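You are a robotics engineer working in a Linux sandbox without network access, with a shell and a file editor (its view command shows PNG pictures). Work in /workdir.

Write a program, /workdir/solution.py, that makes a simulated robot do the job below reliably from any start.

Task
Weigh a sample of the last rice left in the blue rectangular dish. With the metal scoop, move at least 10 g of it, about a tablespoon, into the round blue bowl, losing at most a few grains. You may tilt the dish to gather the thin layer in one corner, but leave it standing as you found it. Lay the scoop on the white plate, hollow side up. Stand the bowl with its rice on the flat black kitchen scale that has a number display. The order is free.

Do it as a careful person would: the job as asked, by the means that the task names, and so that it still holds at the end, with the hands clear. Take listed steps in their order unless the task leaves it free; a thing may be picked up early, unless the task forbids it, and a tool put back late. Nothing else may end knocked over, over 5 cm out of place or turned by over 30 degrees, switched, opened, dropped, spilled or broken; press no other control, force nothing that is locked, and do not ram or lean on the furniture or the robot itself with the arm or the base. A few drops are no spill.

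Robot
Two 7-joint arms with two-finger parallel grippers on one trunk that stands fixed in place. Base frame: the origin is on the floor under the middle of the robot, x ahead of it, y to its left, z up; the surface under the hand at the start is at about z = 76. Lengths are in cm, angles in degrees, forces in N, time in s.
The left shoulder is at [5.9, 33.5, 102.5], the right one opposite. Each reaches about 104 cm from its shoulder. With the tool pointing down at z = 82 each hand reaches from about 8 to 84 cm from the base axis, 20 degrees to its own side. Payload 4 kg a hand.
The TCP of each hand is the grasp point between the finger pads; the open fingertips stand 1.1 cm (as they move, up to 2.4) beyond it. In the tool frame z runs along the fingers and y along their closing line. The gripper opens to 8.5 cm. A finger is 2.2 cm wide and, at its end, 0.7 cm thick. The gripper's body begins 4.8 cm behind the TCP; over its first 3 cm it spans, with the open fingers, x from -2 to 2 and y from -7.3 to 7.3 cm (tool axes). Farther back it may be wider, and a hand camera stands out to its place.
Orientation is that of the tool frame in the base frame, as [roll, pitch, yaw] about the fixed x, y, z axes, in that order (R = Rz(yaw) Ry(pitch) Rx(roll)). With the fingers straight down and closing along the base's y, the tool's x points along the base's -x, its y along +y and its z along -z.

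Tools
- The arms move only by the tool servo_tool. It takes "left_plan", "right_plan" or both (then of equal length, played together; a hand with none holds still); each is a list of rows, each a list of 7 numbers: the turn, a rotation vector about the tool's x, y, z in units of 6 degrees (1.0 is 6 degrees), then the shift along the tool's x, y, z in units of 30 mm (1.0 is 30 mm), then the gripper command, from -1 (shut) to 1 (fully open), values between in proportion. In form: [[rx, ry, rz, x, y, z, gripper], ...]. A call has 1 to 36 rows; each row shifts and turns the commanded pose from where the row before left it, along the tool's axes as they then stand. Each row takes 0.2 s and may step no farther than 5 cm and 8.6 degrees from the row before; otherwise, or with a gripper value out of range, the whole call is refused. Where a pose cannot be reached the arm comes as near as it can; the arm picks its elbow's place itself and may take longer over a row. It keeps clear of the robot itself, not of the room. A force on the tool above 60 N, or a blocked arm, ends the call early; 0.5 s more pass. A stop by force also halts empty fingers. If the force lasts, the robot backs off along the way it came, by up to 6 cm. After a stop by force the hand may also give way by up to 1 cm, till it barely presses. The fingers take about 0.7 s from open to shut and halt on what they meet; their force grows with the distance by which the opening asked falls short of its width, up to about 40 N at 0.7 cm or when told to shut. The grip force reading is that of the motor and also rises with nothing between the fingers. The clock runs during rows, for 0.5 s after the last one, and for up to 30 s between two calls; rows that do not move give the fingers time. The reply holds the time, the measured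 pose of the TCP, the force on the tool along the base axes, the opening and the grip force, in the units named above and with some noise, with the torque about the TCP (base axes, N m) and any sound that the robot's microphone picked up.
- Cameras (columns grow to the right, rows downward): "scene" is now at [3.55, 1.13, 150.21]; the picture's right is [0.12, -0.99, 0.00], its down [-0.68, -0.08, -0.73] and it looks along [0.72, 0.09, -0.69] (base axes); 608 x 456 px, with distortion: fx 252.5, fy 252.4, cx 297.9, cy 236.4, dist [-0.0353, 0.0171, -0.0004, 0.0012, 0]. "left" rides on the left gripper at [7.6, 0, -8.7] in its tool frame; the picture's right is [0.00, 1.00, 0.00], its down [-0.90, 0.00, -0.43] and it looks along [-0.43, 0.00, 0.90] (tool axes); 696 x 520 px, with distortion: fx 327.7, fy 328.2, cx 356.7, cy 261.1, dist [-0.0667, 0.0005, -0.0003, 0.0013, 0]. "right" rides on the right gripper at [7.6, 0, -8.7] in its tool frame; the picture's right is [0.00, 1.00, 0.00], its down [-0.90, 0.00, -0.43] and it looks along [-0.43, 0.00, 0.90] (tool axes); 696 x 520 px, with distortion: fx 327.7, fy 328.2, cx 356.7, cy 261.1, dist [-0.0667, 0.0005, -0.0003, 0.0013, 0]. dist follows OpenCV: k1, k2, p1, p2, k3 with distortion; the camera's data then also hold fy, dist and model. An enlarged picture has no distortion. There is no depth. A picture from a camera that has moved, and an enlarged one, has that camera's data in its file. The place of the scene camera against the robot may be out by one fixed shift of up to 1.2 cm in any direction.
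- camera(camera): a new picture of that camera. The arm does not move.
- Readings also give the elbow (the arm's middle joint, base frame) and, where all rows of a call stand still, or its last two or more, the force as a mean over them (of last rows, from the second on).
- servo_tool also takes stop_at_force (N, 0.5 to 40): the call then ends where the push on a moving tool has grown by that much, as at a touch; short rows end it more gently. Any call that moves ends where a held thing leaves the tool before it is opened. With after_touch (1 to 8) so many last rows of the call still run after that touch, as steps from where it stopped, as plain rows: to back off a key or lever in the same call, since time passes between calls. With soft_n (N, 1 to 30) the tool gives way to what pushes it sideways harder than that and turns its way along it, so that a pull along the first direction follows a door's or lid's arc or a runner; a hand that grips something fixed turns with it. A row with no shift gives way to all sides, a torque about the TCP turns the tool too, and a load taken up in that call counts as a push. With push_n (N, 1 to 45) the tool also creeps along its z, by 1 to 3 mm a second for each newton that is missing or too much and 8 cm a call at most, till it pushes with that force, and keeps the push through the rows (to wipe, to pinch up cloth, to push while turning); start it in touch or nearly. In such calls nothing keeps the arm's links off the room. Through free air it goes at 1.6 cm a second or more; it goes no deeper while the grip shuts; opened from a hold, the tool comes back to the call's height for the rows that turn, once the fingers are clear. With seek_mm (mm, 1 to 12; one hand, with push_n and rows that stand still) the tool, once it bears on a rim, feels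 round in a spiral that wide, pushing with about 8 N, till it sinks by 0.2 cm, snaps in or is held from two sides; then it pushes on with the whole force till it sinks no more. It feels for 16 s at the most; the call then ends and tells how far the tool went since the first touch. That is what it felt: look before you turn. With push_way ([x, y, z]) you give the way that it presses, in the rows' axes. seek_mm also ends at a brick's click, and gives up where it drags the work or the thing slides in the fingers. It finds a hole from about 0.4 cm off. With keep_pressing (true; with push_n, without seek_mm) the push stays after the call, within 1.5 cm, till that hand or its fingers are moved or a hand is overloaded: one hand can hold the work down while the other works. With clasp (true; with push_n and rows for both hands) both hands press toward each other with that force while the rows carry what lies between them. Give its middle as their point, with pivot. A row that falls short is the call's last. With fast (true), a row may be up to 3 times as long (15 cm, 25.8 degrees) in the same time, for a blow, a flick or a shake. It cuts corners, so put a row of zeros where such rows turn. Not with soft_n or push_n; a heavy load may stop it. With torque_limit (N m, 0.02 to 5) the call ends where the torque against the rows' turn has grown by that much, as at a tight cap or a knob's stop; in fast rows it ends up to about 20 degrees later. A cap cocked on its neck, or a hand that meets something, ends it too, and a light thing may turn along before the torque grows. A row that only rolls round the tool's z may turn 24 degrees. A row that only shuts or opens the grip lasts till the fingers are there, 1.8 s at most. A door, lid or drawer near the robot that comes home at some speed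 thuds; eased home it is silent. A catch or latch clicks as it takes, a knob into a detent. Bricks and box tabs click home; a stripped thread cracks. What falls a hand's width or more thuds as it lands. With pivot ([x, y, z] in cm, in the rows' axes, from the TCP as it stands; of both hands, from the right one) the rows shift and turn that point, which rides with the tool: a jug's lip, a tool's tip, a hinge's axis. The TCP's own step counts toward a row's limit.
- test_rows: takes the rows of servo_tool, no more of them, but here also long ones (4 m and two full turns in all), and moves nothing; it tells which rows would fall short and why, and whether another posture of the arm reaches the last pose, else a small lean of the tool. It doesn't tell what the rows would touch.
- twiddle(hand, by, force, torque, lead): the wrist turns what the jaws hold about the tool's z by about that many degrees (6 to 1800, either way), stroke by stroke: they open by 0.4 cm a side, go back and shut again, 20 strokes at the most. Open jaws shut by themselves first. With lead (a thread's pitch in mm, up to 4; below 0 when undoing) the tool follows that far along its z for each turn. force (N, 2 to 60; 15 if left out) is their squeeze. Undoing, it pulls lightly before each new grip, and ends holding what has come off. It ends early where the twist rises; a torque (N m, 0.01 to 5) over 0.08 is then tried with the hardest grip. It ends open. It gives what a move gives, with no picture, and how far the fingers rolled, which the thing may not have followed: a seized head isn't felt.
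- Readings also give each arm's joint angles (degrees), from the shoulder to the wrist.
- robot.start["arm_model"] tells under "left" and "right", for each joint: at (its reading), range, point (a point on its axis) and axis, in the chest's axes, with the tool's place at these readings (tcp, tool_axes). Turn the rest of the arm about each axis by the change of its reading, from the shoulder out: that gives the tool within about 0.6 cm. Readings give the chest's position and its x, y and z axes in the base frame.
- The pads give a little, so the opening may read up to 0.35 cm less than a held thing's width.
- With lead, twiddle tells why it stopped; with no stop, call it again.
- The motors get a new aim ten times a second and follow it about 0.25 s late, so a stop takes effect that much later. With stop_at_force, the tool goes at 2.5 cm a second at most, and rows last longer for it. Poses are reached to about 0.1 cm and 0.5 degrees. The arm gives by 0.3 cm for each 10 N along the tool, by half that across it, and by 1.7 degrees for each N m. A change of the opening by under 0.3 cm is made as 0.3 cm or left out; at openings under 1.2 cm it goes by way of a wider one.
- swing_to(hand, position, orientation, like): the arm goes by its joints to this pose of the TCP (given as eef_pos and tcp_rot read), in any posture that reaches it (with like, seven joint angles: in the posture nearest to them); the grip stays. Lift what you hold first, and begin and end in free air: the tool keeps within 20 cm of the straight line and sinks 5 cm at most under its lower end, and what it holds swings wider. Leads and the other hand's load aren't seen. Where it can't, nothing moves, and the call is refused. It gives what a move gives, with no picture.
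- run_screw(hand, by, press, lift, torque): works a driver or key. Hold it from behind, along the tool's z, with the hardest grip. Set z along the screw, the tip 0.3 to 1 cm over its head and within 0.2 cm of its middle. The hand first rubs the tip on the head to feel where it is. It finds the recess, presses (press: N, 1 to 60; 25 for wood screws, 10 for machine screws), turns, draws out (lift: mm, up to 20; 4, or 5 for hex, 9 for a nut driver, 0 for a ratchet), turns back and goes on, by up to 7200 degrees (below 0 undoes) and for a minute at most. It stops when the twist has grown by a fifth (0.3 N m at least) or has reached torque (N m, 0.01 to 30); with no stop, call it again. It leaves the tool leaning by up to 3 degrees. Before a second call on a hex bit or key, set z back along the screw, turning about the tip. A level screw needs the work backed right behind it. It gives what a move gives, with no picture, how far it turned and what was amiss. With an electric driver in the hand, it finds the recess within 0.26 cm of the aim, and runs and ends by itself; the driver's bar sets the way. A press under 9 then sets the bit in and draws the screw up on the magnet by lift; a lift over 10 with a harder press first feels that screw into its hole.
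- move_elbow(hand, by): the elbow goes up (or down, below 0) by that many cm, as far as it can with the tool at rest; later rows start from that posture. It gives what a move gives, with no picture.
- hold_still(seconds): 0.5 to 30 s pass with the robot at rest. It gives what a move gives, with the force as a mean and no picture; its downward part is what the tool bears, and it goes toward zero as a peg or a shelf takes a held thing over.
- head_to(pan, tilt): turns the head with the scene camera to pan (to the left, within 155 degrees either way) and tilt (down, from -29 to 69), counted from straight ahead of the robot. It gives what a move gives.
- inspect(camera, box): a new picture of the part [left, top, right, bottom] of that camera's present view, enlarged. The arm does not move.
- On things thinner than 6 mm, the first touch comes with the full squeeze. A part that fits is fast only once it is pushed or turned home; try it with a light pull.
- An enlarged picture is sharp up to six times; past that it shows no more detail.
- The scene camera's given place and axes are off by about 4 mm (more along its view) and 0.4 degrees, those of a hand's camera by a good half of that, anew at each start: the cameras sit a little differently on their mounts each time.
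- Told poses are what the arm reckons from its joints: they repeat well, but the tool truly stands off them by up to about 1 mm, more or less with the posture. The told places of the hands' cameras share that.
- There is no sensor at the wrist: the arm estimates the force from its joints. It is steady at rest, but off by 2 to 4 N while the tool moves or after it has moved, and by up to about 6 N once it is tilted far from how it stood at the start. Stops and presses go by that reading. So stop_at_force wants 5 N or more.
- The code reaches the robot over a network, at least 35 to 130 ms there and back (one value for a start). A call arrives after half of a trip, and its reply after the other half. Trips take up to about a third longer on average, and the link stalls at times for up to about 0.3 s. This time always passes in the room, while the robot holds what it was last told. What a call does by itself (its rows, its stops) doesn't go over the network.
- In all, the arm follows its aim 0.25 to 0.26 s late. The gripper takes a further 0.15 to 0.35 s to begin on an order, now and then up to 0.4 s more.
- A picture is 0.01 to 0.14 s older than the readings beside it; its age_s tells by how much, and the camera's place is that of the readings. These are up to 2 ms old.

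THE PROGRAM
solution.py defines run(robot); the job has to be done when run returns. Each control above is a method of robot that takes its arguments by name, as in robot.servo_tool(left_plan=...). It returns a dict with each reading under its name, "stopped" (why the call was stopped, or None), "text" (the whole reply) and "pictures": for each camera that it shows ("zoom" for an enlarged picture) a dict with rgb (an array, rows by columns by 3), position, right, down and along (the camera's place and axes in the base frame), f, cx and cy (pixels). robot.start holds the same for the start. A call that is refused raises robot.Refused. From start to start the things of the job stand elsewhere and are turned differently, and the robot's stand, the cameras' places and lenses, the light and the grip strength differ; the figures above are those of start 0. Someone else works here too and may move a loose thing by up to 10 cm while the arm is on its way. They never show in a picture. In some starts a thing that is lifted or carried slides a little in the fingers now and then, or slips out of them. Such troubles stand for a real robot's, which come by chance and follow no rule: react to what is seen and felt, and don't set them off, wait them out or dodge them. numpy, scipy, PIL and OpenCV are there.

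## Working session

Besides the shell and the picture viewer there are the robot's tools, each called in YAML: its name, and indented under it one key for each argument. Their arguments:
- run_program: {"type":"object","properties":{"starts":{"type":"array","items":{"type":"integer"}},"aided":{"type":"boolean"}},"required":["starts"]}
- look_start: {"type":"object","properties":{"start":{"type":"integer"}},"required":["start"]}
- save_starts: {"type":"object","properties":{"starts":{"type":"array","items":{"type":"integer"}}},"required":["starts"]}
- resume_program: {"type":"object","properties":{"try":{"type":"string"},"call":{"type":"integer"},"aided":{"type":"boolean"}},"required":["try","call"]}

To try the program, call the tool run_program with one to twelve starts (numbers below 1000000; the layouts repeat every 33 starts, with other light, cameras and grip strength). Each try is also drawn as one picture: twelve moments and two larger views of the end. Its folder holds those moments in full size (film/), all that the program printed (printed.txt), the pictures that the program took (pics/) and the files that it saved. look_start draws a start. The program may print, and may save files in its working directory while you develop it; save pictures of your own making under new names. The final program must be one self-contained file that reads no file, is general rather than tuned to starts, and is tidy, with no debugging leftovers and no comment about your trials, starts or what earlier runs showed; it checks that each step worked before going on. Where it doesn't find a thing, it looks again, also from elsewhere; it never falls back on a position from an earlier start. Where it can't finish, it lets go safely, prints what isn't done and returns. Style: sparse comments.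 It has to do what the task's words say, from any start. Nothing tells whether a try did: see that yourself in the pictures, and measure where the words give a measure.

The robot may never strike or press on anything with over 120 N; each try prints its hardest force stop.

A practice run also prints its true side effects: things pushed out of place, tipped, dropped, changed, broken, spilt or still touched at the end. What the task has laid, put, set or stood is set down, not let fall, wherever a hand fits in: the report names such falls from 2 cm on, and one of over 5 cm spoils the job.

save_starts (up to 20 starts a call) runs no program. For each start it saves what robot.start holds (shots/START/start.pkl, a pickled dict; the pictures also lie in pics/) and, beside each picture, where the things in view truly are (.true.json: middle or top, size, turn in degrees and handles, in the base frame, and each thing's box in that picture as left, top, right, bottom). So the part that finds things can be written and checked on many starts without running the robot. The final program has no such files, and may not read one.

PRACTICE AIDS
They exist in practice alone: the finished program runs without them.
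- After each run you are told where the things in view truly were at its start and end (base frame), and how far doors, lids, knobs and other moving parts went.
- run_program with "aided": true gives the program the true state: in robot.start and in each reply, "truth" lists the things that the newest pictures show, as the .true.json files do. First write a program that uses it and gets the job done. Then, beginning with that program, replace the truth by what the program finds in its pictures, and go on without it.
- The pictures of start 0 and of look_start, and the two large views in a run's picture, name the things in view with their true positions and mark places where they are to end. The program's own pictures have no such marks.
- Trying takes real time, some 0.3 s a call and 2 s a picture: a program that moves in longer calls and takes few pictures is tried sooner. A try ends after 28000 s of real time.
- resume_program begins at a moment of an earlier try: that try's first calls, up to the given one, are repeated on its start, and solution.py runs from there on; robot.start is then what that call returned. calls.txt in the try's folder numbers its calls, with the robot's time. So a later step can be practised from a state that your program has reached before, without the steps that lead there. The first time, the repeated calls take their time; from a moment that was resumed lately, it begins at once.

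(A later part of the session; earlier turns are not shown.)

run_program:
  starts: [111,122,18,6]
  aided: true

```text
start 111: the program ran to its end; ended at 337 s after 103 calls; force stops 0; side effects: none; picture: runs/022_start111/film.png
truly, at the start (base frame, cm): flour scoop middle [60.0, 32.0, 78.1], turned -180.0 degrees; oven dish middle [59.0, 12.0, 79.0], turned 90.0 degrees; cereal bowl middle [54.7, -14.5, 79.4], turned -139.0 degrees; side plate middle [57.1, 51.8, 77.0], turned 97.0 degrees; kitchen scale pan top [66.6, -36.0, 77.8], turned -90.0 degrees; sandwich press switch middle [70.7, -13.0, 78.8], turned to -7.0 degrees (shut -7.0, open 7.0); kitchen scale middle [64.8, -36.0, 76.9], turned -90.0 degrees; kitchen scale tare button middle [56.2, -41.5, 77.9], slid to -0.0 (shut 0.0, open 0.2); sandwich press plate middle [82.1, -2.0, 85.3], turned to -0.0 degrees (shut 0.0, open 100.0); slow cooker heat dial middle [76.1, 46.0, 81.2], turned to 210.0 degrees (shut 210.0, open 0.0); sandwich press middle [84.4, -2.0, 79.4], turned -90.0 degrees; slow cooker lid middle [89.1, 46.0, 96.5], turned -90.0 degrees; rice tub middle [84.8, -36.0, 82.0], turned -90.0 degrees
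truly, at the end (base frame, cm): flour scoop middle [62.7, 12.0, 79.6], turned 53.0 degrees; oven dish middle [62.2, 12.2, 79.0], turned 88.0 degrees; cereal bowl middle [54.7, -14.5, 79.4], turned -139.0 degrees; side plate middle [57.1, 51.8, 77.0], turned 97.0 degrees; kitchen scale pan top [66.6, -36.0, 77.8], turned -90.0 degrees; sandwich press plate middle [84.8, -3.6, 85.3], turned to -0.0 degrees (shut 0.0, open 100.0); sandwich press middle [87.1, -3.5, 79.4], turned -89.0 degrees; sandwich press switch middle [73.6, -14.8, 78.8], turned to -7.0 degrees (shut -7.0, open 7.0); kitchen scale tare button middle [56.2, -41.5, 77.9], slid to -0.0 (shut 0.0, open 0.2); slow cooker heat dial middle [76.1, 46.0, 81.2], turned to 210.0 degrees (shut 210.0, open 0.0); kitchen scale middle [64.8, -36.0, 76.9], turned -90.0 degrees; sandwich press cord middle [102.8, 10.7, 81.4]; slow cooker middle [89.1, 46.0, 85.0], turned -90.0 degrees; rice tub middle [84.8, -36.0, 82.0], turned -90.0 degrees; slow cooker lid middle [89.1, 46.0, 96.5], turned -90.0 degrees; slow cooker cord middle [102.7, 32.5, 81.3]
truly, parts that move: sandwich press switch turns from -7 (shut) to 7 (open) degrees: -7 at the start, -7 to -7 on the way, -7 at the end; kitchen scale tare button slides from 0 (shut) to 2 (open) mm: -0 at the start, -0 to -0 on the way, -0 at the end; sandwich press plate turns from 0 (shut) to 100 (open) degrees: -0 at the start, -0 to -0 on the way, -0 at the end; slow cooker heat dial turns from 210 (shut) to 0 (open) degrees: 210 at the start, 210 to 210 on the way, 210 at the end
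Setback: a move was stopped (stopped in row 4 (left hand): the held thing left the tool; the commanded pose is now the measured one).
Setback: a pose was out of reach.
Setback: a pose was out of reach.
Setback: a pose was out of reach.
Setback: a pose was out of reach.
Not done: moving 10 g of rice into the bowl.
Setback: a pose was out of reach.
Setback: a pose was out of reach.
Traceback (most recent call last):
  File "solution.py", line 1341, in run
    try: (globals().get('_experiment') or _run)(p)
         ~~~~~~~~~~~~~~~~~~~~~~~~~~~~~~~~~~~~~~^^^
  File "solution.py", line 1275, in run
    if not job.attempt(job.lay_scoop):
           ~~~~~~~~~~~^^^^^^^^^^^^^^^
  File "solution.py", line 1257, in attempt
    step()
    ~~~~^^
  File "solution.py", line 960, in lay_scoop
    self.hold_scoop_firmly()
    ~~~~~~~~~~~~~~~~~~~~~~^^
  File "solution.py", line 1112, in hold_scoop_firmly
    self.take_scoop()
    ~~~~~~~~~~~~~~~^^
  File "solution.py", line 829, in take_scoop
    self.turn_scoop_round()
    ~~~~~~~~~~~~~~~~~~~~~^^
  File "solution.py", line 891, in turn_scoop_round
    self.slide_scoop_clear()
    ~~~~~~~~~~~~~~~~~~~~~~^^
  File "solution.py", line 905, in slide_scoop_clear
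    self.slide_scoop(min((np.array([x, y, 0]) for x in range(-9, 10) for y in range(-9, 10) if x or y), key=cost))
    ~~~~~~~~~~~~~~~~^^^^^^^^^^^^^^^^^^^^^^^^^^^^^^^^^^^^^^^^^^^^^^^^^^^^^^^^^^^^^^^^^^^^^^^^^^^^^^^^^^^^^^^^^^^^^^
  File "solution.py", line 915, in slide_scoop
    arms.move("left", shift(0, 0, 14) @ tool, shift(0, 0, 7) @ tool, by_joints=True)
    ~~~~~~~~~^^^^^^^^^^^^^^^^^^^^^^^^^^^^^^^^^^^^^^^^^^^^^^^^^^^^^^^^^^^^^^^^^^^^^^^
  File "solution.py", line 555, in move
    return self.play({hand: self.route(hand, targets, cm, degrees, about, by_joints)}, **options)
           ~~~~~~~~~^^^^^^^^^^^^^^^^^^^^^^^^^^^^^^^^^^^^^^^^^^^^^^^^^^^^^^^^^^^^^^^^^^^^^^^^^^^^^
  File "solution.py", line 541, in play
    self.reading = self.robot.servo_tool(**{k: v[first:first + 36] for k, v in plans.items()}, **options)
                   ~~~~~~~~~~~~~~~~~~~~~^^^^^^^^^^^^^^^^^^^^^^^^^^^^^^^^^^^^^^^^^^^^^^^^^^^^^^^^^^^^^^^^^
  File "solution.py", line 1307, in call
    if r.get('clock', 0) > globals().get('_LIMIT', 330) and name == 'servo_tool': raise RuntimeError('dev time limit')
                                                                                  ^^^^^^^^^^^^^^^^^^^^^^^^^^^^^^^^^^^^
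RuntimeError: dev time limit

start 122: the program ran to its end; ended at 166 s after 80 calls; force stops 0; side effects: none; picture: runs/022_start122/film.png
truly, at the start (base frame, cm): flour scoop middle [60.0, 22.0, 78.1], turned -180.0 degrees; oven dish middle [59.0, 2.0, 79.0], turned 90.0 degrees; cereal bowl middle [53.9, -23.3, 79.4], turned 1.0 degrees; side plate middle [65.1, 53.3, 77.0], turned -1.0 degrees; kitchen scale pan top [66.6, -46.0, 77.8], turned -90.0 degrees; slow cooker heat dial middle [76.1, 36.0, 81.2], turned to 210.0 degrees (shut 210.0, open 0.0); sandwich press switch middle [70.7, -23.0, 78.8], turned to -7.0 degrees (shut -7.0, open 7.0); kitchen scale tare button middle [56.2, -51.5, 77.9], slid to -0.0 (shut 0.0, open 0.2); kitchen scale middle [64.8, -46.0, 76.9], turned -90.0 degrees; slow cooker lid middle [89.1, 36.0, 96.5], turned -90.0 degrees; sandwich press plate middle [82.1, -12.0, 85.3], turned to -0.0 degrees (shut 0.0, open 100.0); slow cooker middle [89.1, 36.0, 85.0], turned -90.0 degrees
truly, at the end (base frame, cm): flour scoop middle [58.1, 15.2, 78.0], turned 178.0 degrees; oven dish middle [59.0, 1.4, 79.0], turned 88.0 degrees; cereal bowl middle [66.9, -46.1, 81.2], turned 5.0 degrees; side plate middle [65.1, 53.3, 77.0], turned -1.0 degrees; kitchen scale pan top [66.6, -46.0, 77.8], turned -90.0 degrees; kitchen scale tare button middle [56.2, -51.5, 77.9], slid to -0.0 (shut 0.0, open 0.2); kitchen scale middle [64.8, -46.0, 76.9], turned -90.0 degrees; slow cooker heat dial middle [76.1, 36.0, 81.2], turned to 210.0 degrees (shut 210.0, open 0.0); slow cooker lid middle [89.1, 36.0, 96.5], turned -90.0 degrees; rice tub middle [84.8, -46.0, 82.0], turned -90.0 degrees; sandwich press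 switch middle [70.7, -23.0, 78.8], turned to -7.0 degrees (shut -7.0, open 7.0); slow cooker middle [89.1, 36.0, 85.0], turned -90.0 degrees
truly, parts that move: slow cooker heat dial turns from 210 (shut) to 0 (open) degrees: 210 at the start, 210 to 210 on the way, 210 at the end; sandwich press switch turns from -7 (shut) to 7 (open) degrees: -7 at the start, -7 to -7 on the way, -7 at the end; kitchen scale tare button slides from 0 (shut) to 2 (open) mm: -0 at the start, -0 to -0 on the way, -0 at the end; sandwich press plate turns from 0 (shut) to 100 (open) degrees: -0 at the start, -0 to -0 on the way, -0 at the end
Setback: a pose was out of reach.
Setback: a pose was out of reach.
Setback: a pose was out of reach.
Setback: a pose was out of reach.
Setback: a pose was out of reach.
Not done: moving 10 g of rice into the bowl.
Setback: a pose was out of reach.
Setback: a pose was out of reach.
Setback: a pose was out of reach.
Setback: a pose was out of reach.
Not done: laying the scoop on the plate.

start 18: the program ran to its end; ended at 331 s after 125 calls; force stops 0; side effects: scoop is still touched; grill lid is still touched; picture: runs/022_start18/film.png
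truly, at the start (base frame, cm): flour scoop middle [62.0, 33.5, 78.1], turned -13.0 degrees; oven dish middle [59.0, 12.0, 79.0], turned 90.0 degrees; cereal bowl middle [55.7, -14.2, 79.4], turned 17.0 degrees; side plate middle [58.1, 54.9, 77.0], turned 60.0 degrees; kitchen scale pan top [66.6, -36.0, 77.8], turned -90.0 degrees; sandwich press switch middle [70.7, -13.0, 78.8], turned to -7.0 degrees (shut -7.0, open 7.0); slow cooker heat dial middle [76.1, 46.0, 81.2], turned to 210.0 degrees (shut 210.0, open 0.0); kitchen scale middle [64.8, -36.0, 76.9], turned -90.0 degrees; sandwich press plate middle [82.1, -2.0, 85.3], turned to -0.0 degrees (shut 0.0, open 100.0); kitchen scale tare button middle [56.2, -41.5, 77.9], slid to -0.0 (shut 0.0, open 0.2); slow cooker lid middle [89.1, 46.0, 96.5], turned -90.0 degrees; sandwich press middle [84.4, -2.0, 79.4], turned -90.0 degrees; slow cooker middle [89.1, 46.0, 85.0], turned -90.0 degrees; rice tub middle [84.8, -36.0, 82.0], turned -90.0 degrees
truly, at the end (base frame, cm): flour scoop middle [67.6, 14.0, 81.0], turned 74.0 degrees; oven dish middle [62.8, 11.5, 79.0], turned 86.0 degrees; cereal bowl middle [55.7, -14.2, 79.4], turned 17.0 degrees; side plate middle [58.1, 54.9, 77.0], turned 60.0 degrees; kitchen scale pan top [66.6, -36.0, 77.8], turned -90.0 degrees; sandwich press plate middle [85.0, -2.5, 85.3], turned to -0.0 degrees (shut 0.0, open 100.0); sandwich press switch middle [72.8, -12.6, 78.8], turned to -7.0 degrees (shut -7.0, open 7.0); sandwich press middle [87.3, -2.7, 79.4], turned -94.0 degrees; kitchen scale tare button middle [56.2, -41.5, 77.9], slid to -0.0 (shut 0.0, open 0.2); kitchen scale middle [64.8, -36.0, 76.9], turned -90.0 degrees; sandwich press cord middle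 [103.1, 10.2, 81.6]; rice tub middle [84.8, -36.0, 82.0], turned -90.0 degrees; slow cooker cord middle [102.8, 32.5, 81.3]; slow cooker middle [89.1, 46.0, 85.0], turned -90.0 degrees; sandwich press plug middle [107.9, 20.0, 93.0], turned -19.0 degrees
truly, parts that move: sandwich press switch turns from -7 (shut) to 7 (open) degrees: -7 at the start, -7 to -7 on the way, -7 at the end; slow cooker heat dial turns from 210 (shut) to 0 (open) degrees: 210 at the start, 210 to 210 on the way, 210 at the end; sandwich press plate turns from 0 (shut) to 100 (open) degrees: -0 at the start, -0 to -0 on the way, -0 at the end; kitchen scale tare button slides from 0 (shut) to 2 (open) mm: -0 at the start, -0 to -0 on the way, -0 at the end
Setback: a move was stopped (stopped in row 2 (left hand): the held thing left the tool; the commanded pose is now the measured one).
Setback: a move was stopped (stopped in row 4 (left hand): the held thing left the tool; the commanded pose is now the measured one).
Setback: the scoop could not be taken.
Traceback (most recent call last):
  File "solution.py", line 1341, in run
    try: (globals().get('_experiment') or _run)(p)
         ~~~~~~~~~~~~~~~~~~~~~~~~~~~~~~~~~~~~~~^^^
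  File "solution.py", line 1273, in run
    if not job.attempt(job.move_rice, 5):
           ~~~~~~~~~~~^^^^^^^^^^^^^^^^^^
  File "solution.py", line 1257, in attempt
    step()
    ~~~~^^
  File "solution.py", line 1118, in move_rice
    self.hold_scoop_firmly()
    ~~~~~~~~~~~~~~~~~~~~~~^^
  File "solution.py", line 1112, in hold_scoop_firmly
    self.take_scoop()
    ~~~~~~~~~~~~~~~^^
  File "solution.py", line 829, in take_scoop
    self.turn_scoop_round()
    ~~~~~~~~~~~~~~~~~~~~~^^
  File "solution.py", line 891, in turn_scoop_round
    self.slide_scoop_clear()
    ~~~~~~~~~~~~~~~~~~~~~~^^
  File "solution.py", line 905, in slide_scoop_clear
    self.slide_scoop(min((np.array([x, y, 0]) for x in range(-9, 10) for y in range(-9, 10) if x or y), key=cost))
    ~~~~~~~~~~~~~~~~^^^^^^^^^^^^^^^^^^^^^^^^^^^^^^^^^^^^^^^^^^^^^^^^^^^^^^^^^^^^^^^^^^^^^^^^^^^^^^^^^^^^^^^^^^^^^^
  File "solution.py", line 916, in slide_scoop
    arms.move("left", shift(0, 0, 1.5) @ tool, tool, cm=1.5, stop_at_force=8)
    ~~~~~~~~~^^^^^^^^^^^^^^^^^^^^^^^^^^^^^^^^^^^^^^^^^^^^^^^^^^^^^^^^^^^^^^^^
  File "solution.py", line 555, in move
    return self.play({hand: self.route(hand, targets, cm, degrees, about, by_joints)}, **options)
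           ~~~~~~~~~^^^^^^^^^^^^^^^^^^^^^^^^^^^^^^^^^^^^^^^^^^^^^^^^^^^^^^^^^^^^^^^^^^^^^^^^^^^^^
  File "solution.py", line 541, in play
    self.reading = self.robot.servo_tool(**{k: v[first:first + 36] for k, v in plans.items()}, **options)
                   ~~~~~~~~~~~~~~~~~~~~~^^^^^^^^^^^^^^^^^^^^^^^^^^^^^^^^^^^^^^^^^^^^^^^^^^^^^^^^^^^^^^^^^
  File "solution.py", line 1307, in call
    if r.get('clock', 0) > globals().get('_LIMIT', 330) and name == 'servo_tool': raise RuntimeError('dev time limit')
                                                                                  ^^^^^^^^^^^^^^^^^^^^^^^^^^^^^^^^^^^^
RuntimeError: dev time limit

start 6: the program ran to its end; ended at 321 s after 140 calls; force stops 0; side effects: oven dish was pushed out of place; picture: runs/022_start6/film.png
truly, at the start (base frame, cm): flour scoop middle [60.0, 27.0, 78.1], turned -180.0 degrees; oven dish middle [59.0, 7.0, 79.0], turned 90.0 degrees; cereal bowl middle [60.9, -23.0, 79.4], turned 84.0 degrees; side plate middle [64.5, 45.2, 77.0], turned -5.0 degrees; kitchen scale pan top [66.6, -41.0, 77.8], turned -90.0 degrees; sandwich press switch middle [70.7, -18.0, 78.8], turned to -7.0 degrees (shut -7.0, open 7.0); kitchen scale middle [64.8, -41.0, 76.9], turned -90.0 degrees; kitchen scale tare button middle [56.2, -46.5, 77.9], slid to -0.0 (shut 0.0, open 0.2); slow cooker heat dial middle [76.1, 41.0, 81.2], turned to 210.0 degrees (shut 210.0, open 0.0); sandwich press plate middle [82.1, -7.0, 85.3], turned to -0.0 degrees (shut 0.0, open 100.0); sandwich press middle [84.4, -7.0, 79.4], turned -90.0 degrees; slow cooker lid middle [89.1, 41.0, 96.5], turned -90.0 degrees
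truly, at the end (base frame, cm): flour scoop middle [68.9, 6.2, 80.8], turned 68.0 degrees; oven dish middle [64.4, 5.3, 79.0], turned 90.0 degrees; cereal bowl middle [66.5, -40.9, 81.2], turned 85.0 degrees; side plate middle [64.5, 45.2, 77.0], turned -5.0 degrees; kitchen scale pan top [66.6, -41.0, 77.8], turned -90.0 degrees; kitchen scale tare button middle [56.2, -46.5, 77.9], slid to -0.0 (shut 0.0, open 0.2); kitchen scale middle [64.8, -41.0, 76.9], turned -90.0 degrees; slow cooker heat dial middle [76.1, 41.0, 81.2], turned to 210.0 degrees (shut 210.0, open 0.0); slow cooker lid middle [89.1, 41.0, 96.5], turned -90.0 degrees; rice tub middle [84.8, -41.0, 82.0], turned -90.0 degrees; slow cooker middle [89.1, 41.0, 85.0], turned -90.0 degrees
truly, parts that move: sandwich press switch turns from -7 (shut) to 7 (open) degrees: -7 at the start, -7 to -7 on the way, -7 at the end; kitchen scale tare button slides from 0 (shut) to 2 (open) mm: -0 at the start, -0 to -0 on the way, -0 at the end; slow cooker heat dial turns from 210 (shut) to 0 (open) degrees: 210 at the start, 210 to 210 on the way, 210 at the end; sandwich press plate turns from 0 (shut) to 100 (open) degrees: -0 at the start, -0 to -0 on the way, -0 at the end; induction plate heat dial turns from 210 (shut) to 0 (open) degrees: 210 at the start, 210 to 210 on the way, 210 at the end
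Setback: dropped on purpose.
Setback: a pose was out of reach.
Setback: a pose was out of reach.
Setback: a pose was out of reach.
Setback: a pose was out of reach.
Not done: moving 10 g of rice into the bowl.
Setback: a pose was out of reach.
Setback: a pose was out of reach.
Setback: a pose was out of reach.
Setback: a pose was out of reach.
Not done: laying the scoop on the plate.
```

```bash
cd /workdir; cat > lg.sh <<'EOF'
#!/bin/bash
# lg.sh RUN START from to
awk -v a=$3 -v b=$4 '/^#/{n=substr($1,2)+0} n>=a&&n<=b' /workdir/runs/$1_start$2/log.txt | grep -v 'TEXT\|spot .* True\|right rows' | sed "s/array//g; s/{'camera': //; s/'err', //; s/  */ /g" | cut -c1-${5:-170}
EOF
chmod +x lg.sh; ./lg.sh 022 6 5 62
```

```text
#5 t=11.1 left rows=13 [63.11, 26.66, 85.18] F [0.9, 0.2, -0.4] op 4.93 0.1 [13, 46, 13, 74, -10, 61, 86] 
#6 t=14.5 left rows=5 [63.13, 26.73, 78.57] F [1.0, 0.7, 6.5] op 4.96 0.5 [12, 50, 12, 78, -12, 51, 88] 
#7 t=16.8 left rows=9 [63.2, 31.44, 78.28] F [1.1, -0.6, 4.7] op 5.08 1.2 [7, 50, 11, 79, -12, 50, 93] 
#8 t=18.0 left rows=3 [63.14, 31.55, 91.56] F [0.7, 0.6, -0.8] op 4.93 0.0 [7, 41, 12, 70, -8, 68, 90] 
#9 t=19.6 left rows=5 [52.95, 36.97, 110.1] F [1.4, 1.1, -0.7] op 4.93 0.0 [-3, 17, 12, 77, -15, 81, 97] 
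#10 view_from_above 'left'}
 find scoop 0.87 seen 1.00 [65.32 28.71] 7 (([ 0.42, -0.49]), -172.0, 0)
#11 t=24.6 close_on_scoop left rows=16 [60.16, 27.96, 83.6] F [0.0, 1.0, 1.8] op 4.93 0.0 [35, 44, 27, 133, -6, -42, -23] 
#12 close_on_scoop 'left'}
 find scoop 0.86 seen 0.82 [64.85 29.35] 8 (([-0.05, 0.15]), -172.0, 0)
#13 t=28.3 left rows=4 [59.85, 28.41, 78.56] F [1.1, 1.4, -0.5] op 4.93 0.1 [33, 53, 25, 133, -8, -49, -26] 
#14 t=29.6 shut_on_handle/set_fingers left rows=1 [59.85, 28.39, 78.55] F [0.7, 1.2, -0.1] op 2.0 31.2 [33, 53, 25, 133, -8, -49, -26] 
#15 look_past_scoop 'left'}
 held 0.86 [-0.19 -0.11 0.43] [-0.2 0.8 0.3] lip [75.98 30.52 76.19] (([ 0.02, -0.01, 0.31]), ([0.01, 0.07, 0.45]), [64.9, 29.3, 78.1])
 grain 0.6
#16 t=31.5 left rows=5 [56.92, 28.43, 91.64] F [0.9, 1.3, -0.4] op 2.0 31.1 [42, 27, 34, 136, -11, -28, -14] 
#17 t=35.3 left rows=15 [58.16, 20.47, 97.39] F [-0.3, 1.0, -2.0] op 2.0 31.3 [-2, 30, 0, 86, -31, 62, 112] 
#18 look_past_scoop 'left'}
 held 0.96 [-0.01 -0.04 -0.03] [-0.6 -0.7 0.2] lip [58.11 6.59 88.7 ] (([-0.18, -0.1 , 0.29]), ([-0.1 , -0.06, 0.38]), [58.4, 16.0, 94.9])
 grain 0.2
 find dish 0.75 seen 0.52 [58.84 6.58] 90 (([-0.16, -0.42]), 90.0, 0)
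#19 t=36.8 left rows=3 [58.3, 19.89, 91.84] F [-0.5, 1.3, -1.9] op 2.0 31.4 [13, 32, 6, 87, -15, 54, 97] 
#20 t=41.8 left rows=22 [58.37, 14.07, 85.8] F [0.9, 0.8, -2.0] op 2.0 31.1 [-15, 46, -20, 95, -44, 42, 130] 
#21 t=43.5 left rows=6 [58.21, 14.8, 93.31] F [-0.2, 0.0, -1.1] op 2.0 31.3 [-15, 38, -18, 92, -42, 52, 123] 
#22 look_past_scoop 'left'}
 held 0.93 [-0.14 -0.08 0.18] [-0.4 -0.3 0.5] lip [58.41 -0.77 88.9 ] (([-0.19, 0.15, 0.42]), ([-0.23, 0.11, 0.61]), [58.5, 9.8, 92.2])
 grain 7.0
EXPERIMENT reseat
#23 t=44.7 left rows=1 [58.16, 14.9, 97.99] F [-0.1, 2.1, -1.4] op 2.0 31.2 [-14, 34, -17, 89, -40, 57, 117] 
#24 t=45.5 left rows=1 [58.38, 14.03, 97.5] F [0.3, 1.5, -0.4] op 2.0 30.8 [-10, 33, -15, 88, -35, 56, 113] 
#25 look_past_scoop 'left'}
 held 0.95 [-0.01 -0.04 0.01] [-0.3 -0.2 0.3] lip [58.42 -1.13 91.79] (([-0.21, 0.12, 0.54]), ([-0.21, 0.13, 0.6 ]), [58.6, 9.1, 95.9])
 grain 7.3
 find dish 0.55 seen 0.24 [58.88 6.88] 90 (([-0.12, -0.12]), 90.0, 0)
 spot dish False 
#26 t=47.7 left rows=4 [58.42, 14.21, 90.41] F [-1.0, 2.0, -0.4] op 2.0 31.5 [-11, 39, -17, 93, -37, 47, 119] 
#27 t=51.4 left rows=10 [58.51, 14.09, 82.61] F [1.3, 2.8, 1.4] op 1.97 31.8 [-12, 48, -19, 95, -40, 38, 129] 
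#28 t=52.6 reseat/set_fingers left rows=1 [58.42, 14.0, 82.52] F [0.4, 2.4, 1.1] op 3.39 0.0 [-12, 48, -20, 96, -40, 37, 129] 
#29 t=53.7 left rows=3 [58.25, 14.42, 82.75] F [0.7, 2.7, -0.3] op 3.39 0.0 [-9, 49, -15, 89, -38, 48, 117] 
#30 t=55.1 shut_on_handle/set_fingers left rows=1 [58.27, 14.43, 82.76] F [1.0, 2.9, 0.1] op 1.97 30.8 [-9, 49, -15, 89, -38, 48, 117] 
#31 look_past_scoop 'left'}
 held 0.82 [-0.08 -0.03 -0.01] [ 2. -2.9 0. ] lip [58.45 -1.18 77.43] (([-0.07, -0.04, 0.4 ]), ([-0.04, 0.06, 0.46]), [58.5, 9.4, 81.2])
 grain 8.8
#32 t=57.0 left rows=5 [58.58, 14.41, 95.35] F [0.0, 2.6, -3.9] op 1.97 31.0 [-8, 38, -12, 83, -35, 62, 105] 
#33 look_past_scoop 'left'}
 held 0.90 [-0. 0. 0.04] [0.5 0.4 0. ] lip [58.75 -1.18 89.89] (([-0.08, 0.02, 0.47]), ([-0.03, 0.01, 0.49]), [58.8, 9.3, 93.7])
 grain 8.6
#34 t=60.5 left rows=12 [58.57, -8.56, 93.38] F [-0.5, 0.8, -1.8] op 1.97 31.2 [14, 45, -13, 76, -38, 47, 86] 
#35 look_past_scoop 'left'}
 held 0.95 [-0.02 0.01 0.05] [ 0.4 0.4 -0.1] lip [ 59.5 -24.33 88.7 ] (([-0.02, 0.04, 0.42]), ([0. , 0.08, 0.56]), [59.0, -13.7, 92.1])
 grain 8.1
#36 watch_bowl/enlarge 'right', 'box': [207, 41, 524, 278]}
 find bowl 0.91 seen 0.72 [ 60.73 -22.88] 0 (([-0.17, 0.12]), 84.0, 0)
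#37 t=65.9 left rows=23 [58.72, -18.04, 95.95] F [-0.1, 0.9, -0.5] op 1.97 31.0 [32, 47, 10, 75, -73, 53, -73] 
#38 t=68.2 left rows=9 [58.11, -10.86, 95.44] F [0.6, 2.4, -1.4] op 1.97 31.7 [12, 57, -4, 91, -101, 73, -27] 
#39 look_past_scoop 'left'}
 held 0.89 [ 0.04 -0.01 -0.07] [-0.3 -0.3 0.1] lip [ 59.32 -23.89 85.36] (([ 0.11, 0.41, -0.31]), ([ 0.02, 0.43, -0.31]), [58.3, -15.0, 92.1])
 grain 0.0
#40 t=70.5 left rows=4 [58.72, -17.98, 103.93] F [1.0, 2.3, -0.1] op 1.97 31.2 [37, 42, 20, 69, -72, 61, -82] 
#41 t=75.8 left rows=23 [55.8, 20.47, 97.57] F [-1.3, 2.7, -1.8] op 1.97 31.3 [3, 31, 7, 83, -30, 71, 101] 
#42 look_past_scoop 'left'}
 held 0.96 [ 0. 0.01 -0.02] [ 0.3 -0.2 -0. ] lip [56.01 6.48 88.7 ] (([-0.12, -0.14, 0.32]), ([-0.02, -0.11, 0.44]), [56.1, 15.9, 94.9])
 grain 0.0
 find dish 0.69 seen 0.49 [59.21 6.5 ] 89 (([ 0.21, -0.5 ]), 90.0, 0)
#43 t=77.3 left rows=3 [56.59, 19.88, 91.94] F [0.2, 0.2, -0.3] op 1.97 31.5 [17, 35, 12, 81, -15, 65, 87] 
#44 t=82.3 left rows=22 [56.54, 14.23, 85.96] F [0.8, 0.7, -1.5] op 1.97 31.2 [-6, 46, -7, 90, -44, 56, 119] 
#45 t=83.8 left rows=5 [56.49, 14.88, 93.42] F [-1.7, 2.9, -2.4] op 1.97 31.2 [-6, 39, -6, 86, -41, 65, 111] 
#46 look_past_scoop 'left'}
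 held 0.83 [-0.04 0.02 0.12] [-0.3 -0.1 -0.1] lip [56.28 -0.93 88.82] (([-0.03, 0.06, 0.49]), ([0.06, 0.02, 0.62]), [56.6, 9.7, 92.1])
 grain 8.3
EXPERIMENT drop
#47 t=85.6 left rows=4 [58.79, 14.17, 86.07] F [-1.4, 1.7, -2.9] op 1.97 30.8 [-1, 46, -4, 85, -39, 57, 112] 
#48 t=86.7 _dg/set_fingers left rows=1 [58.83, 14.22, 86.13] F [-2.1, 2.6, -0.6] op 2.96 0.0 [-2, 46, -4, 85, -39, 57, 112] 
#49 t=88.2 left rows=2 [58.84, 14.24, 92.19] F [2.1, 1.5, 0.1] op 0.0 25.5 [-1, 41, -4, 81, -37, 64, 106] 
Setback: dropped on purpose.
#50 t=88.9 regroup/set_fingers left rows=1 [58.83, 14.24, 92.15] F [2.0, 1.5, 0.1] op 0.0 26.1 [-1, 41, -4, 82, -37, 64, 106] 
#51 t=90.3 regroup/set_fingers left rows=1 [58.82, 14.24, 92.15] F [2.0, 1.4, 0.1] op 4.87 0.1 [-1, 41, -4, 82, -37, 64, 106] 
#52 t=91.2 left rows=2 [58.82, 14.31, 100.03] F [0.1, 1.3, -1.1] op 4.87 0.1 [-1, 35, -3, 75, -35, 73, 99] 
#53 t=93.5 swing_to left [-23.4, 16.0, -10.0, 80.0, -10.4, 73.9, 97.9]
#54 t=95.7 swing_to right [-19.0, 23.6, -9.7, 67.1, -6.3, 83.3, 122.7]
#55 t=97.8 left rows=4 [50.61, 20.86, 109.62] F [0.6, 0.1, -0.2] op 4.87 0.0 [-7, 10, -17, 89, -10, 65, 75] 
#56 view_from_above 'left'}
 find scoop 0.70 seen 1.00 [54.69 6.66] 86 (([-4.11, -3.24]), 89.0, 20)
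 find scoop 0.68 seen 0.85 [64.79 5.17] 81 (([ 5.99, -4.73]), 89.0, 20)
 find scoop 0.67 seen 1.00 [54.09 6.86] 84 (([-4.71, -3.04]), 89.0, 20)
 find scoop 0.66 seen 1.00 [60.55 11.48] 77 (([1.75, 1.58]), 89.0, 20)
 find scoop 0.70 seen 1.00 [53.71 7.78] 90 (([-5.09, -2.12]), 89.0, 20)
 find scoop 0.72 seen 0.97 [53.58 6.21] 89 (([-5.22, -3.69]), 89.0, 20)
#57 t=105.1 left rows=15 [55.74, 9.56, 85.2] F [1.6, 2.6, 1.9] op 4.87 0.0 [8, 47, -30, 79, 25, 60, 140] 
#58 t=108.0 left rows=5 [55.69, 9.51, 80.76] F [0.0, 1.3, 1.4] op 4.87 0.9 [9, 50, -28, 82, 27, 54, 138] stopped in row 5 (left hand): the force on the tool changed by as
#59 t=110.0 left rows=5 [57.75, 7.74, 80.5] F [-0.5, 3.6, 3.9] op 5.25 1.7 [11, 53, -28, 75, 27, 57, 139] 
#60 t=112.4 left rows=3 [57.71, 7.56, 91.71] F [1.4, -0.6, -1.0] op 4.96 0.0 [10, 46, -32, 67, 23, 72, 142] 
#61 t=115.8 left rows=14 [47.56, 13.54, 109.48] F [1.2, 3.4, -0.7] op 4.96 0.0 [-1, 6, -20, 95, -11, 57, 68] 
#62 view_from_above 'left'}
 find scoop 0.60 seen 0.32 [42.49 32.63] 88 (([-17.41, 24.83]), 83.0, 25)
 find scoop 0.88 seen 1.00 [61.66 7.47] -99 (([ 1.76, -0.33]), 83.0, 25)
 find scoop 0.62 seen 0.93 [43.81 6.32] -91 (([-16.09, -1.48]), 83.0, 25)
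 find scoop 0.56 seen 0.50 [64.85 -4.68] -163 (([ 4.95, -12.48]), 83.0, 25)
 find scoop 0.68 seen 0.91 [63.51 6.54] 82 (([ 3.61, -1.26]), 83.0, 25)
 find scoop 0.79 seen 0.98 [59.66 7.43] -97 (([-0.24, -0.37]), 83.0, 25)
```

```bash
cd /workdir && ls && wc -l p_*.py && cat build.sh && cat p_head.py p_things.py
```

```text
__pycache__
bak020
bak021
body.py
build.sh
cm.py
cz.py
d1.txt
d2.txt
data.py
dry.py
dryall.sh
e1.py
ed1.py
ends.py
exp1.py
fitscoop.py
geo.py
kin.py
lg.sh
lib0.py
mont.py
moves.py
p_dev.py
p_head.py
p_job.py
p_move.py
p_see.py
p_things.py
pics
rows_of.py
runs
scoop_s.npy
scoopm.py
shots
slips.py
solution.py
start0
summ.py
t1.py
t10.py
t11.py
t2.py
t3.py
t4.py
t5.py
t6.py
t7.py
t8.py
t9.pkl
t9.py
thand.py
treg.py
tsee.py
v
x1.py
   68 p_dev.py
   94 p_head.py
  680 p_job.py
  185 p_move.py
  255 p_see.py
   65 p_things.py
 1347 total
#!/bin/bash
cd /workdir; cat p_head.py p_things.py p_see.py p_move.py p_job.py > solution.py
if [ "$1" = dev ]; then cat p_dev.py >> solution.py; [ -n "$2" ] && cat $2 >> solution.py; fi
python3 -m py_compile solution.py && wc -l solution.py
"""Scoop a sample of rice from the dish into the bowl, lay the scoop on the plate, stand the bowl on the scale.

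Units are cm and degrees; poses are 4x4 matrices in the base frame.
"""
from collections import namedtuple
from contextlib import suppress

import cv2
import numpy as np
from numpy.linalg import inv, norm
from scipy.interpolate import CubicSpline
from scipy.optimize import least_squares
from scipy.spatial.transform import Rotation

TABLE = 76.0
UP = np.array([0.0, 0.0, 1.0])


# ---------------------------------------------------------------- geometry

def turn(axis, degrees):
    T = np.eye(4)
    i = "xyz".index(axis)
    j, k = (i + 1) % 3, (i + 2) % 3
    T[j, j] = T[k, k] = np.cos(np.radians(degrees))
    T[k, j] = np.sin(np.radians(degrees))
    T[j, k] = -T[k, j]
    return T


def shift(x, y, z):
    T = np.eye(4)
    T[:3, 3] = x, y, z
    return T


def frame_of(origin, axes):
    T = shift(*origin)
    T[:3, :3] = np.transpose(axes)
    return T


def motion(v):
    T = shift(*v[:3])
    T[:3, :3] = Rotation.from_rotvec(np.radians(v[3:])).as_matrix()
    return T


def apply(T, points):
    return np.asarray(points, float) @ T[:3, :3].T + T[:3, 3]


def standing(x, y, yaw=0.0):
    return shift(x, y, TABLE) @ turn("z", yaw)


def yaw_of(T):
    return np.degrees(np.arctan2(T[1, 0], T[0, 0]))


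def level(T):
    return standing(*T[:2, 3], yaw_of(T))


def wrap(degrees):
    return (degrees + 180) % 360 - 180


def apart(A, B):
    """Distance and angle between two poses."""
    cos = (np.trace(A[:3, :3].T @ B[:3, :3]) - 1) / 2
    return norm(A[:3, 3] - B[:3, 3]), np.degrees(np.arccos(np.clip(cos, -1, 1)))


def resample(points, step):
    points = np.asarray(points, float)
    s = np.r_[0, np.cumsum(norm(np.diff(points, axis=0), axis=1))]
    at = np.linspace(0, s[-1], max(3, int(s[-1] / step) + 1))
    return np.stack([np.interp(at, s, c) for c in points.T], 1)


def rounded_box(half_x, half_y, radius, z, step=0.7):
    corners = []
    for k, (sx, sy) in enumerate([(1, 1), (-1, 1), (-1, -1), (1, -1)]):
        a = np.radians(90 * k + np.linspace(0, 90, 12))
        corners.append(np.c_[sx * (half_x - radius) + radius * np.cos(a),
                             sy * (half_y - radius) + radius * np.sin(a), np.full(12, z)])
    return resample(np.vstack(corners + [corners[0][:1]]), step)


def ring(radius, z):
    return rounded_box(radius, radius, radius, z, 0.5)


# ---------------------------------------------------------------- the things

# curves(eye) gives the outlines as seen from that point, each with the sign of the step in `channel`
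# from its left to its right side (0: either). `contrast` is the step that counts as a full edge, `rough`
# the outline's error, `rests` the poses in which the thing lies on the table and `slack` how far they may
# be off. `tones` lists sets of points that have to look white (True) or dark (False).
Thing = namedtuple("Thing", "name curves channel contrast rough height yaws enough slack tones rests",
                   defaults=[(1, 1, 0, 0, 0, 5), [], [np.eye(4)]])

DISH_RIM = rounded_box(10.15, 8.62, 3.1, 6.0)
DISH_EAR = resample([(10.8, -5.1, 5.8), (12.3, -4.2, 5.8), (12.85, -3.4, 5.8), (13.0, -2.5, 5.8),
                     (13.0, 2.5, 5.8), (12.85, 3.4, 5.8), (12.3, 4.2, 5.8), (10.8, 5.1, 5.8)], 0.7)
DISH_CURVES = [(DISH_RIM, 1), (DISH_EAR, -1), (DISH_EAR * [-1, -1, 1], -1)]
BOWL_CURVES = [(ring(7.3, 6.8), 1)]
RIM = shift(-7.1, 0, 5.7)
PLATE_CURVES = [(ring(9.9, 2.0), -1)]
PLATE_TONES = [(np.vstack([ring(radius, 1.5) for radius in (4, 6, 8)]), True), (ring(13, 0), True)]
SCALE_CURVES = [(rounded_box(11.0, 8.5, 2.0, 1.8), 1), (rounded_box(1.2, 3.0, 0.1, 1.8, 0.5) + [-8.6, 0, 0], -1)]
HALF_BAR = np.array([(5.5, 11.9, 8.5), (2.0, 11.8, 8.5), (0.5, 11.1, 8.5), (-0.7, 9.7, 8.5), (-1.1, 7.9, 8.5)])
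BAR_CURVES = [(resample(np.r_[HALF_BAR, (HALF_BAR * [1, -1, 1])[::-1]], 0.6), 1),
              (resample([(1.1, -7.5, 8.5), (1.1, 7.5, 8.5)], 0.9), 1)]
BAR_TONES = [(np.vstack([resample([(1.5, y, 8.5), (5, y, 8.5)], 0.5) for y in (-10.6, 10.6)]), False)]

# Scoop frame: origin under the back plate, x toward the lip, z out of the hollow.
LIP = np.array([13.4, 0.0, 0.0])
PINCH = shift(-2.4, 0, 2.1)
LYING = [shift(0, 0, 0.03) @ turn("x", roll) for roll in (-10, 10)]
HALF_RIM = np.array([(13.35, 0, 0.14), (13.27, 0.8, 0.31), (13.02, 1.5, 0.59), (12.9, 2.1, 0.99), (12.2, 2.83, 1.46),
                     (11, 3.52, 2.11), (9.5, 3.71, 2.74), (8, 3.77, 3.16), (6, 3.76, 3.35), (3, 3.7, 3.35),
                     (0, 3.51, 3.37)])
SCOOP_RIM = resample(CubicSpline(np.arange(21), np.r_[(HALF_RIM * [1, -1, 1])[::-1], HALF_RIM[1:]],
                                 bc_type="natural")(np.linspace(0, 20, 81)), 0.5)
SCOOP_BACK = resample([(0.1, 3.2, 3.37), (0.1, -3.2, 3.37)], 0.4)
HANDLE_X = np.linspace(-0.8, -7.7, 15)
HANDLE_AXIS = np.c_[HANDLE_X, 0 * HANDLE_X, 1.88 - 0.09 * HANDLE_X]
HANDLE_RADIUS = np.interp(-HANDLE_X, [0, 1, 2.5, 4, 5.5, 7, 8], [0.99, 0.79, 0.81, 0.97, 1.09, 1.11, 1.0])[:, None]


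def scoop_curves(eye):
    side = np.cross([1, 0, -0.09], HANDLE_AXIS - eye)
    side /= norm(side, axis=1)[:, None]
    back = np.cross(HANDLE_AXIS[-1] - eye, side[-1])
    back *= -np.sign(back[0]) / norm(back)
    a = np.radians(np.linspace(-60, 60, 5))[:, None]
    end = HANDLE_AXIS[-1] + HANDLE_RADIUS[-1] * (np.cos(a) * back + np.sin(a) * side[-1])
    return [(SCOOP_RIM, 0), (SCOOP_BACK, 0), (HANDLE_AXIS + side * HANDLE_RADIUS, 0),
            (HANDLE_AXIS - side * HANDLE_RADIUS, 0), (end, 0)]


DISH = Thing("dish", lambda eye: DISH_CURVES, "dark blue", 0.15, 0.15, 6.0, range(0, 180, 4), 0.62)
BOWL = Thing("bowl", lambda eye: BOWL_CURVES, "dark blue", 0.12, 0.2, 6.8, [0], 0.68, (1, 1, 0, 0, 0, 0))
PLATE = Thing("plate", lambda eye: PLATE_CURVES, "crisp", 0.02, 0.2, 2.0, [0], 0.57, (1, 1, 0, 0, 0, 0), PLATE_TONES)
SCALE = Thing("scale", lambda eye: SCALE_CURVES, "light", 0.35, 0.15, 1.8, range(0, 360, 4), 0.6)
SCOOP = Thing("scoop", scoop_curves, "light", 0.1, 0.06, 2.6, range(0, 360, 4), 0.68, (1, 1, 0, 4, 0, 5),
              [(rounded_box(13.5, 6.5, 5, 1) + [2.5, 0, 0], True)], LYING)
BAR = Thing("sandwich press handle", lambda eye: BAR_CURVES, "light", 0.25, 0.15, 8.5, range(-40, 41, 4), 0.6,
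            tones=BAR_TONES)

# How the bowl and the scoop may lie when they do not rest on the bare table.
ASKEW = {
    BOWL.name: [BOWL._replace(height=6.8 + z, rests=[shift(0, 0, z)], slack=(1, 1, 0.7, 8, 8, 0)) for z in (0.6, 1.8)],
    SCOOP.name: [SCOOP._replace(height=2.6 + z, rests=[shift(0, 0, z) @ turn("y", pitch)], slack=(1, 1, 1, 15, 6, 5),
                                tones=[]) for z, pitch in ((0.4, 0), (4.2, 13), (7, 26), (1.8, -20), (5.5, 0))]}
```

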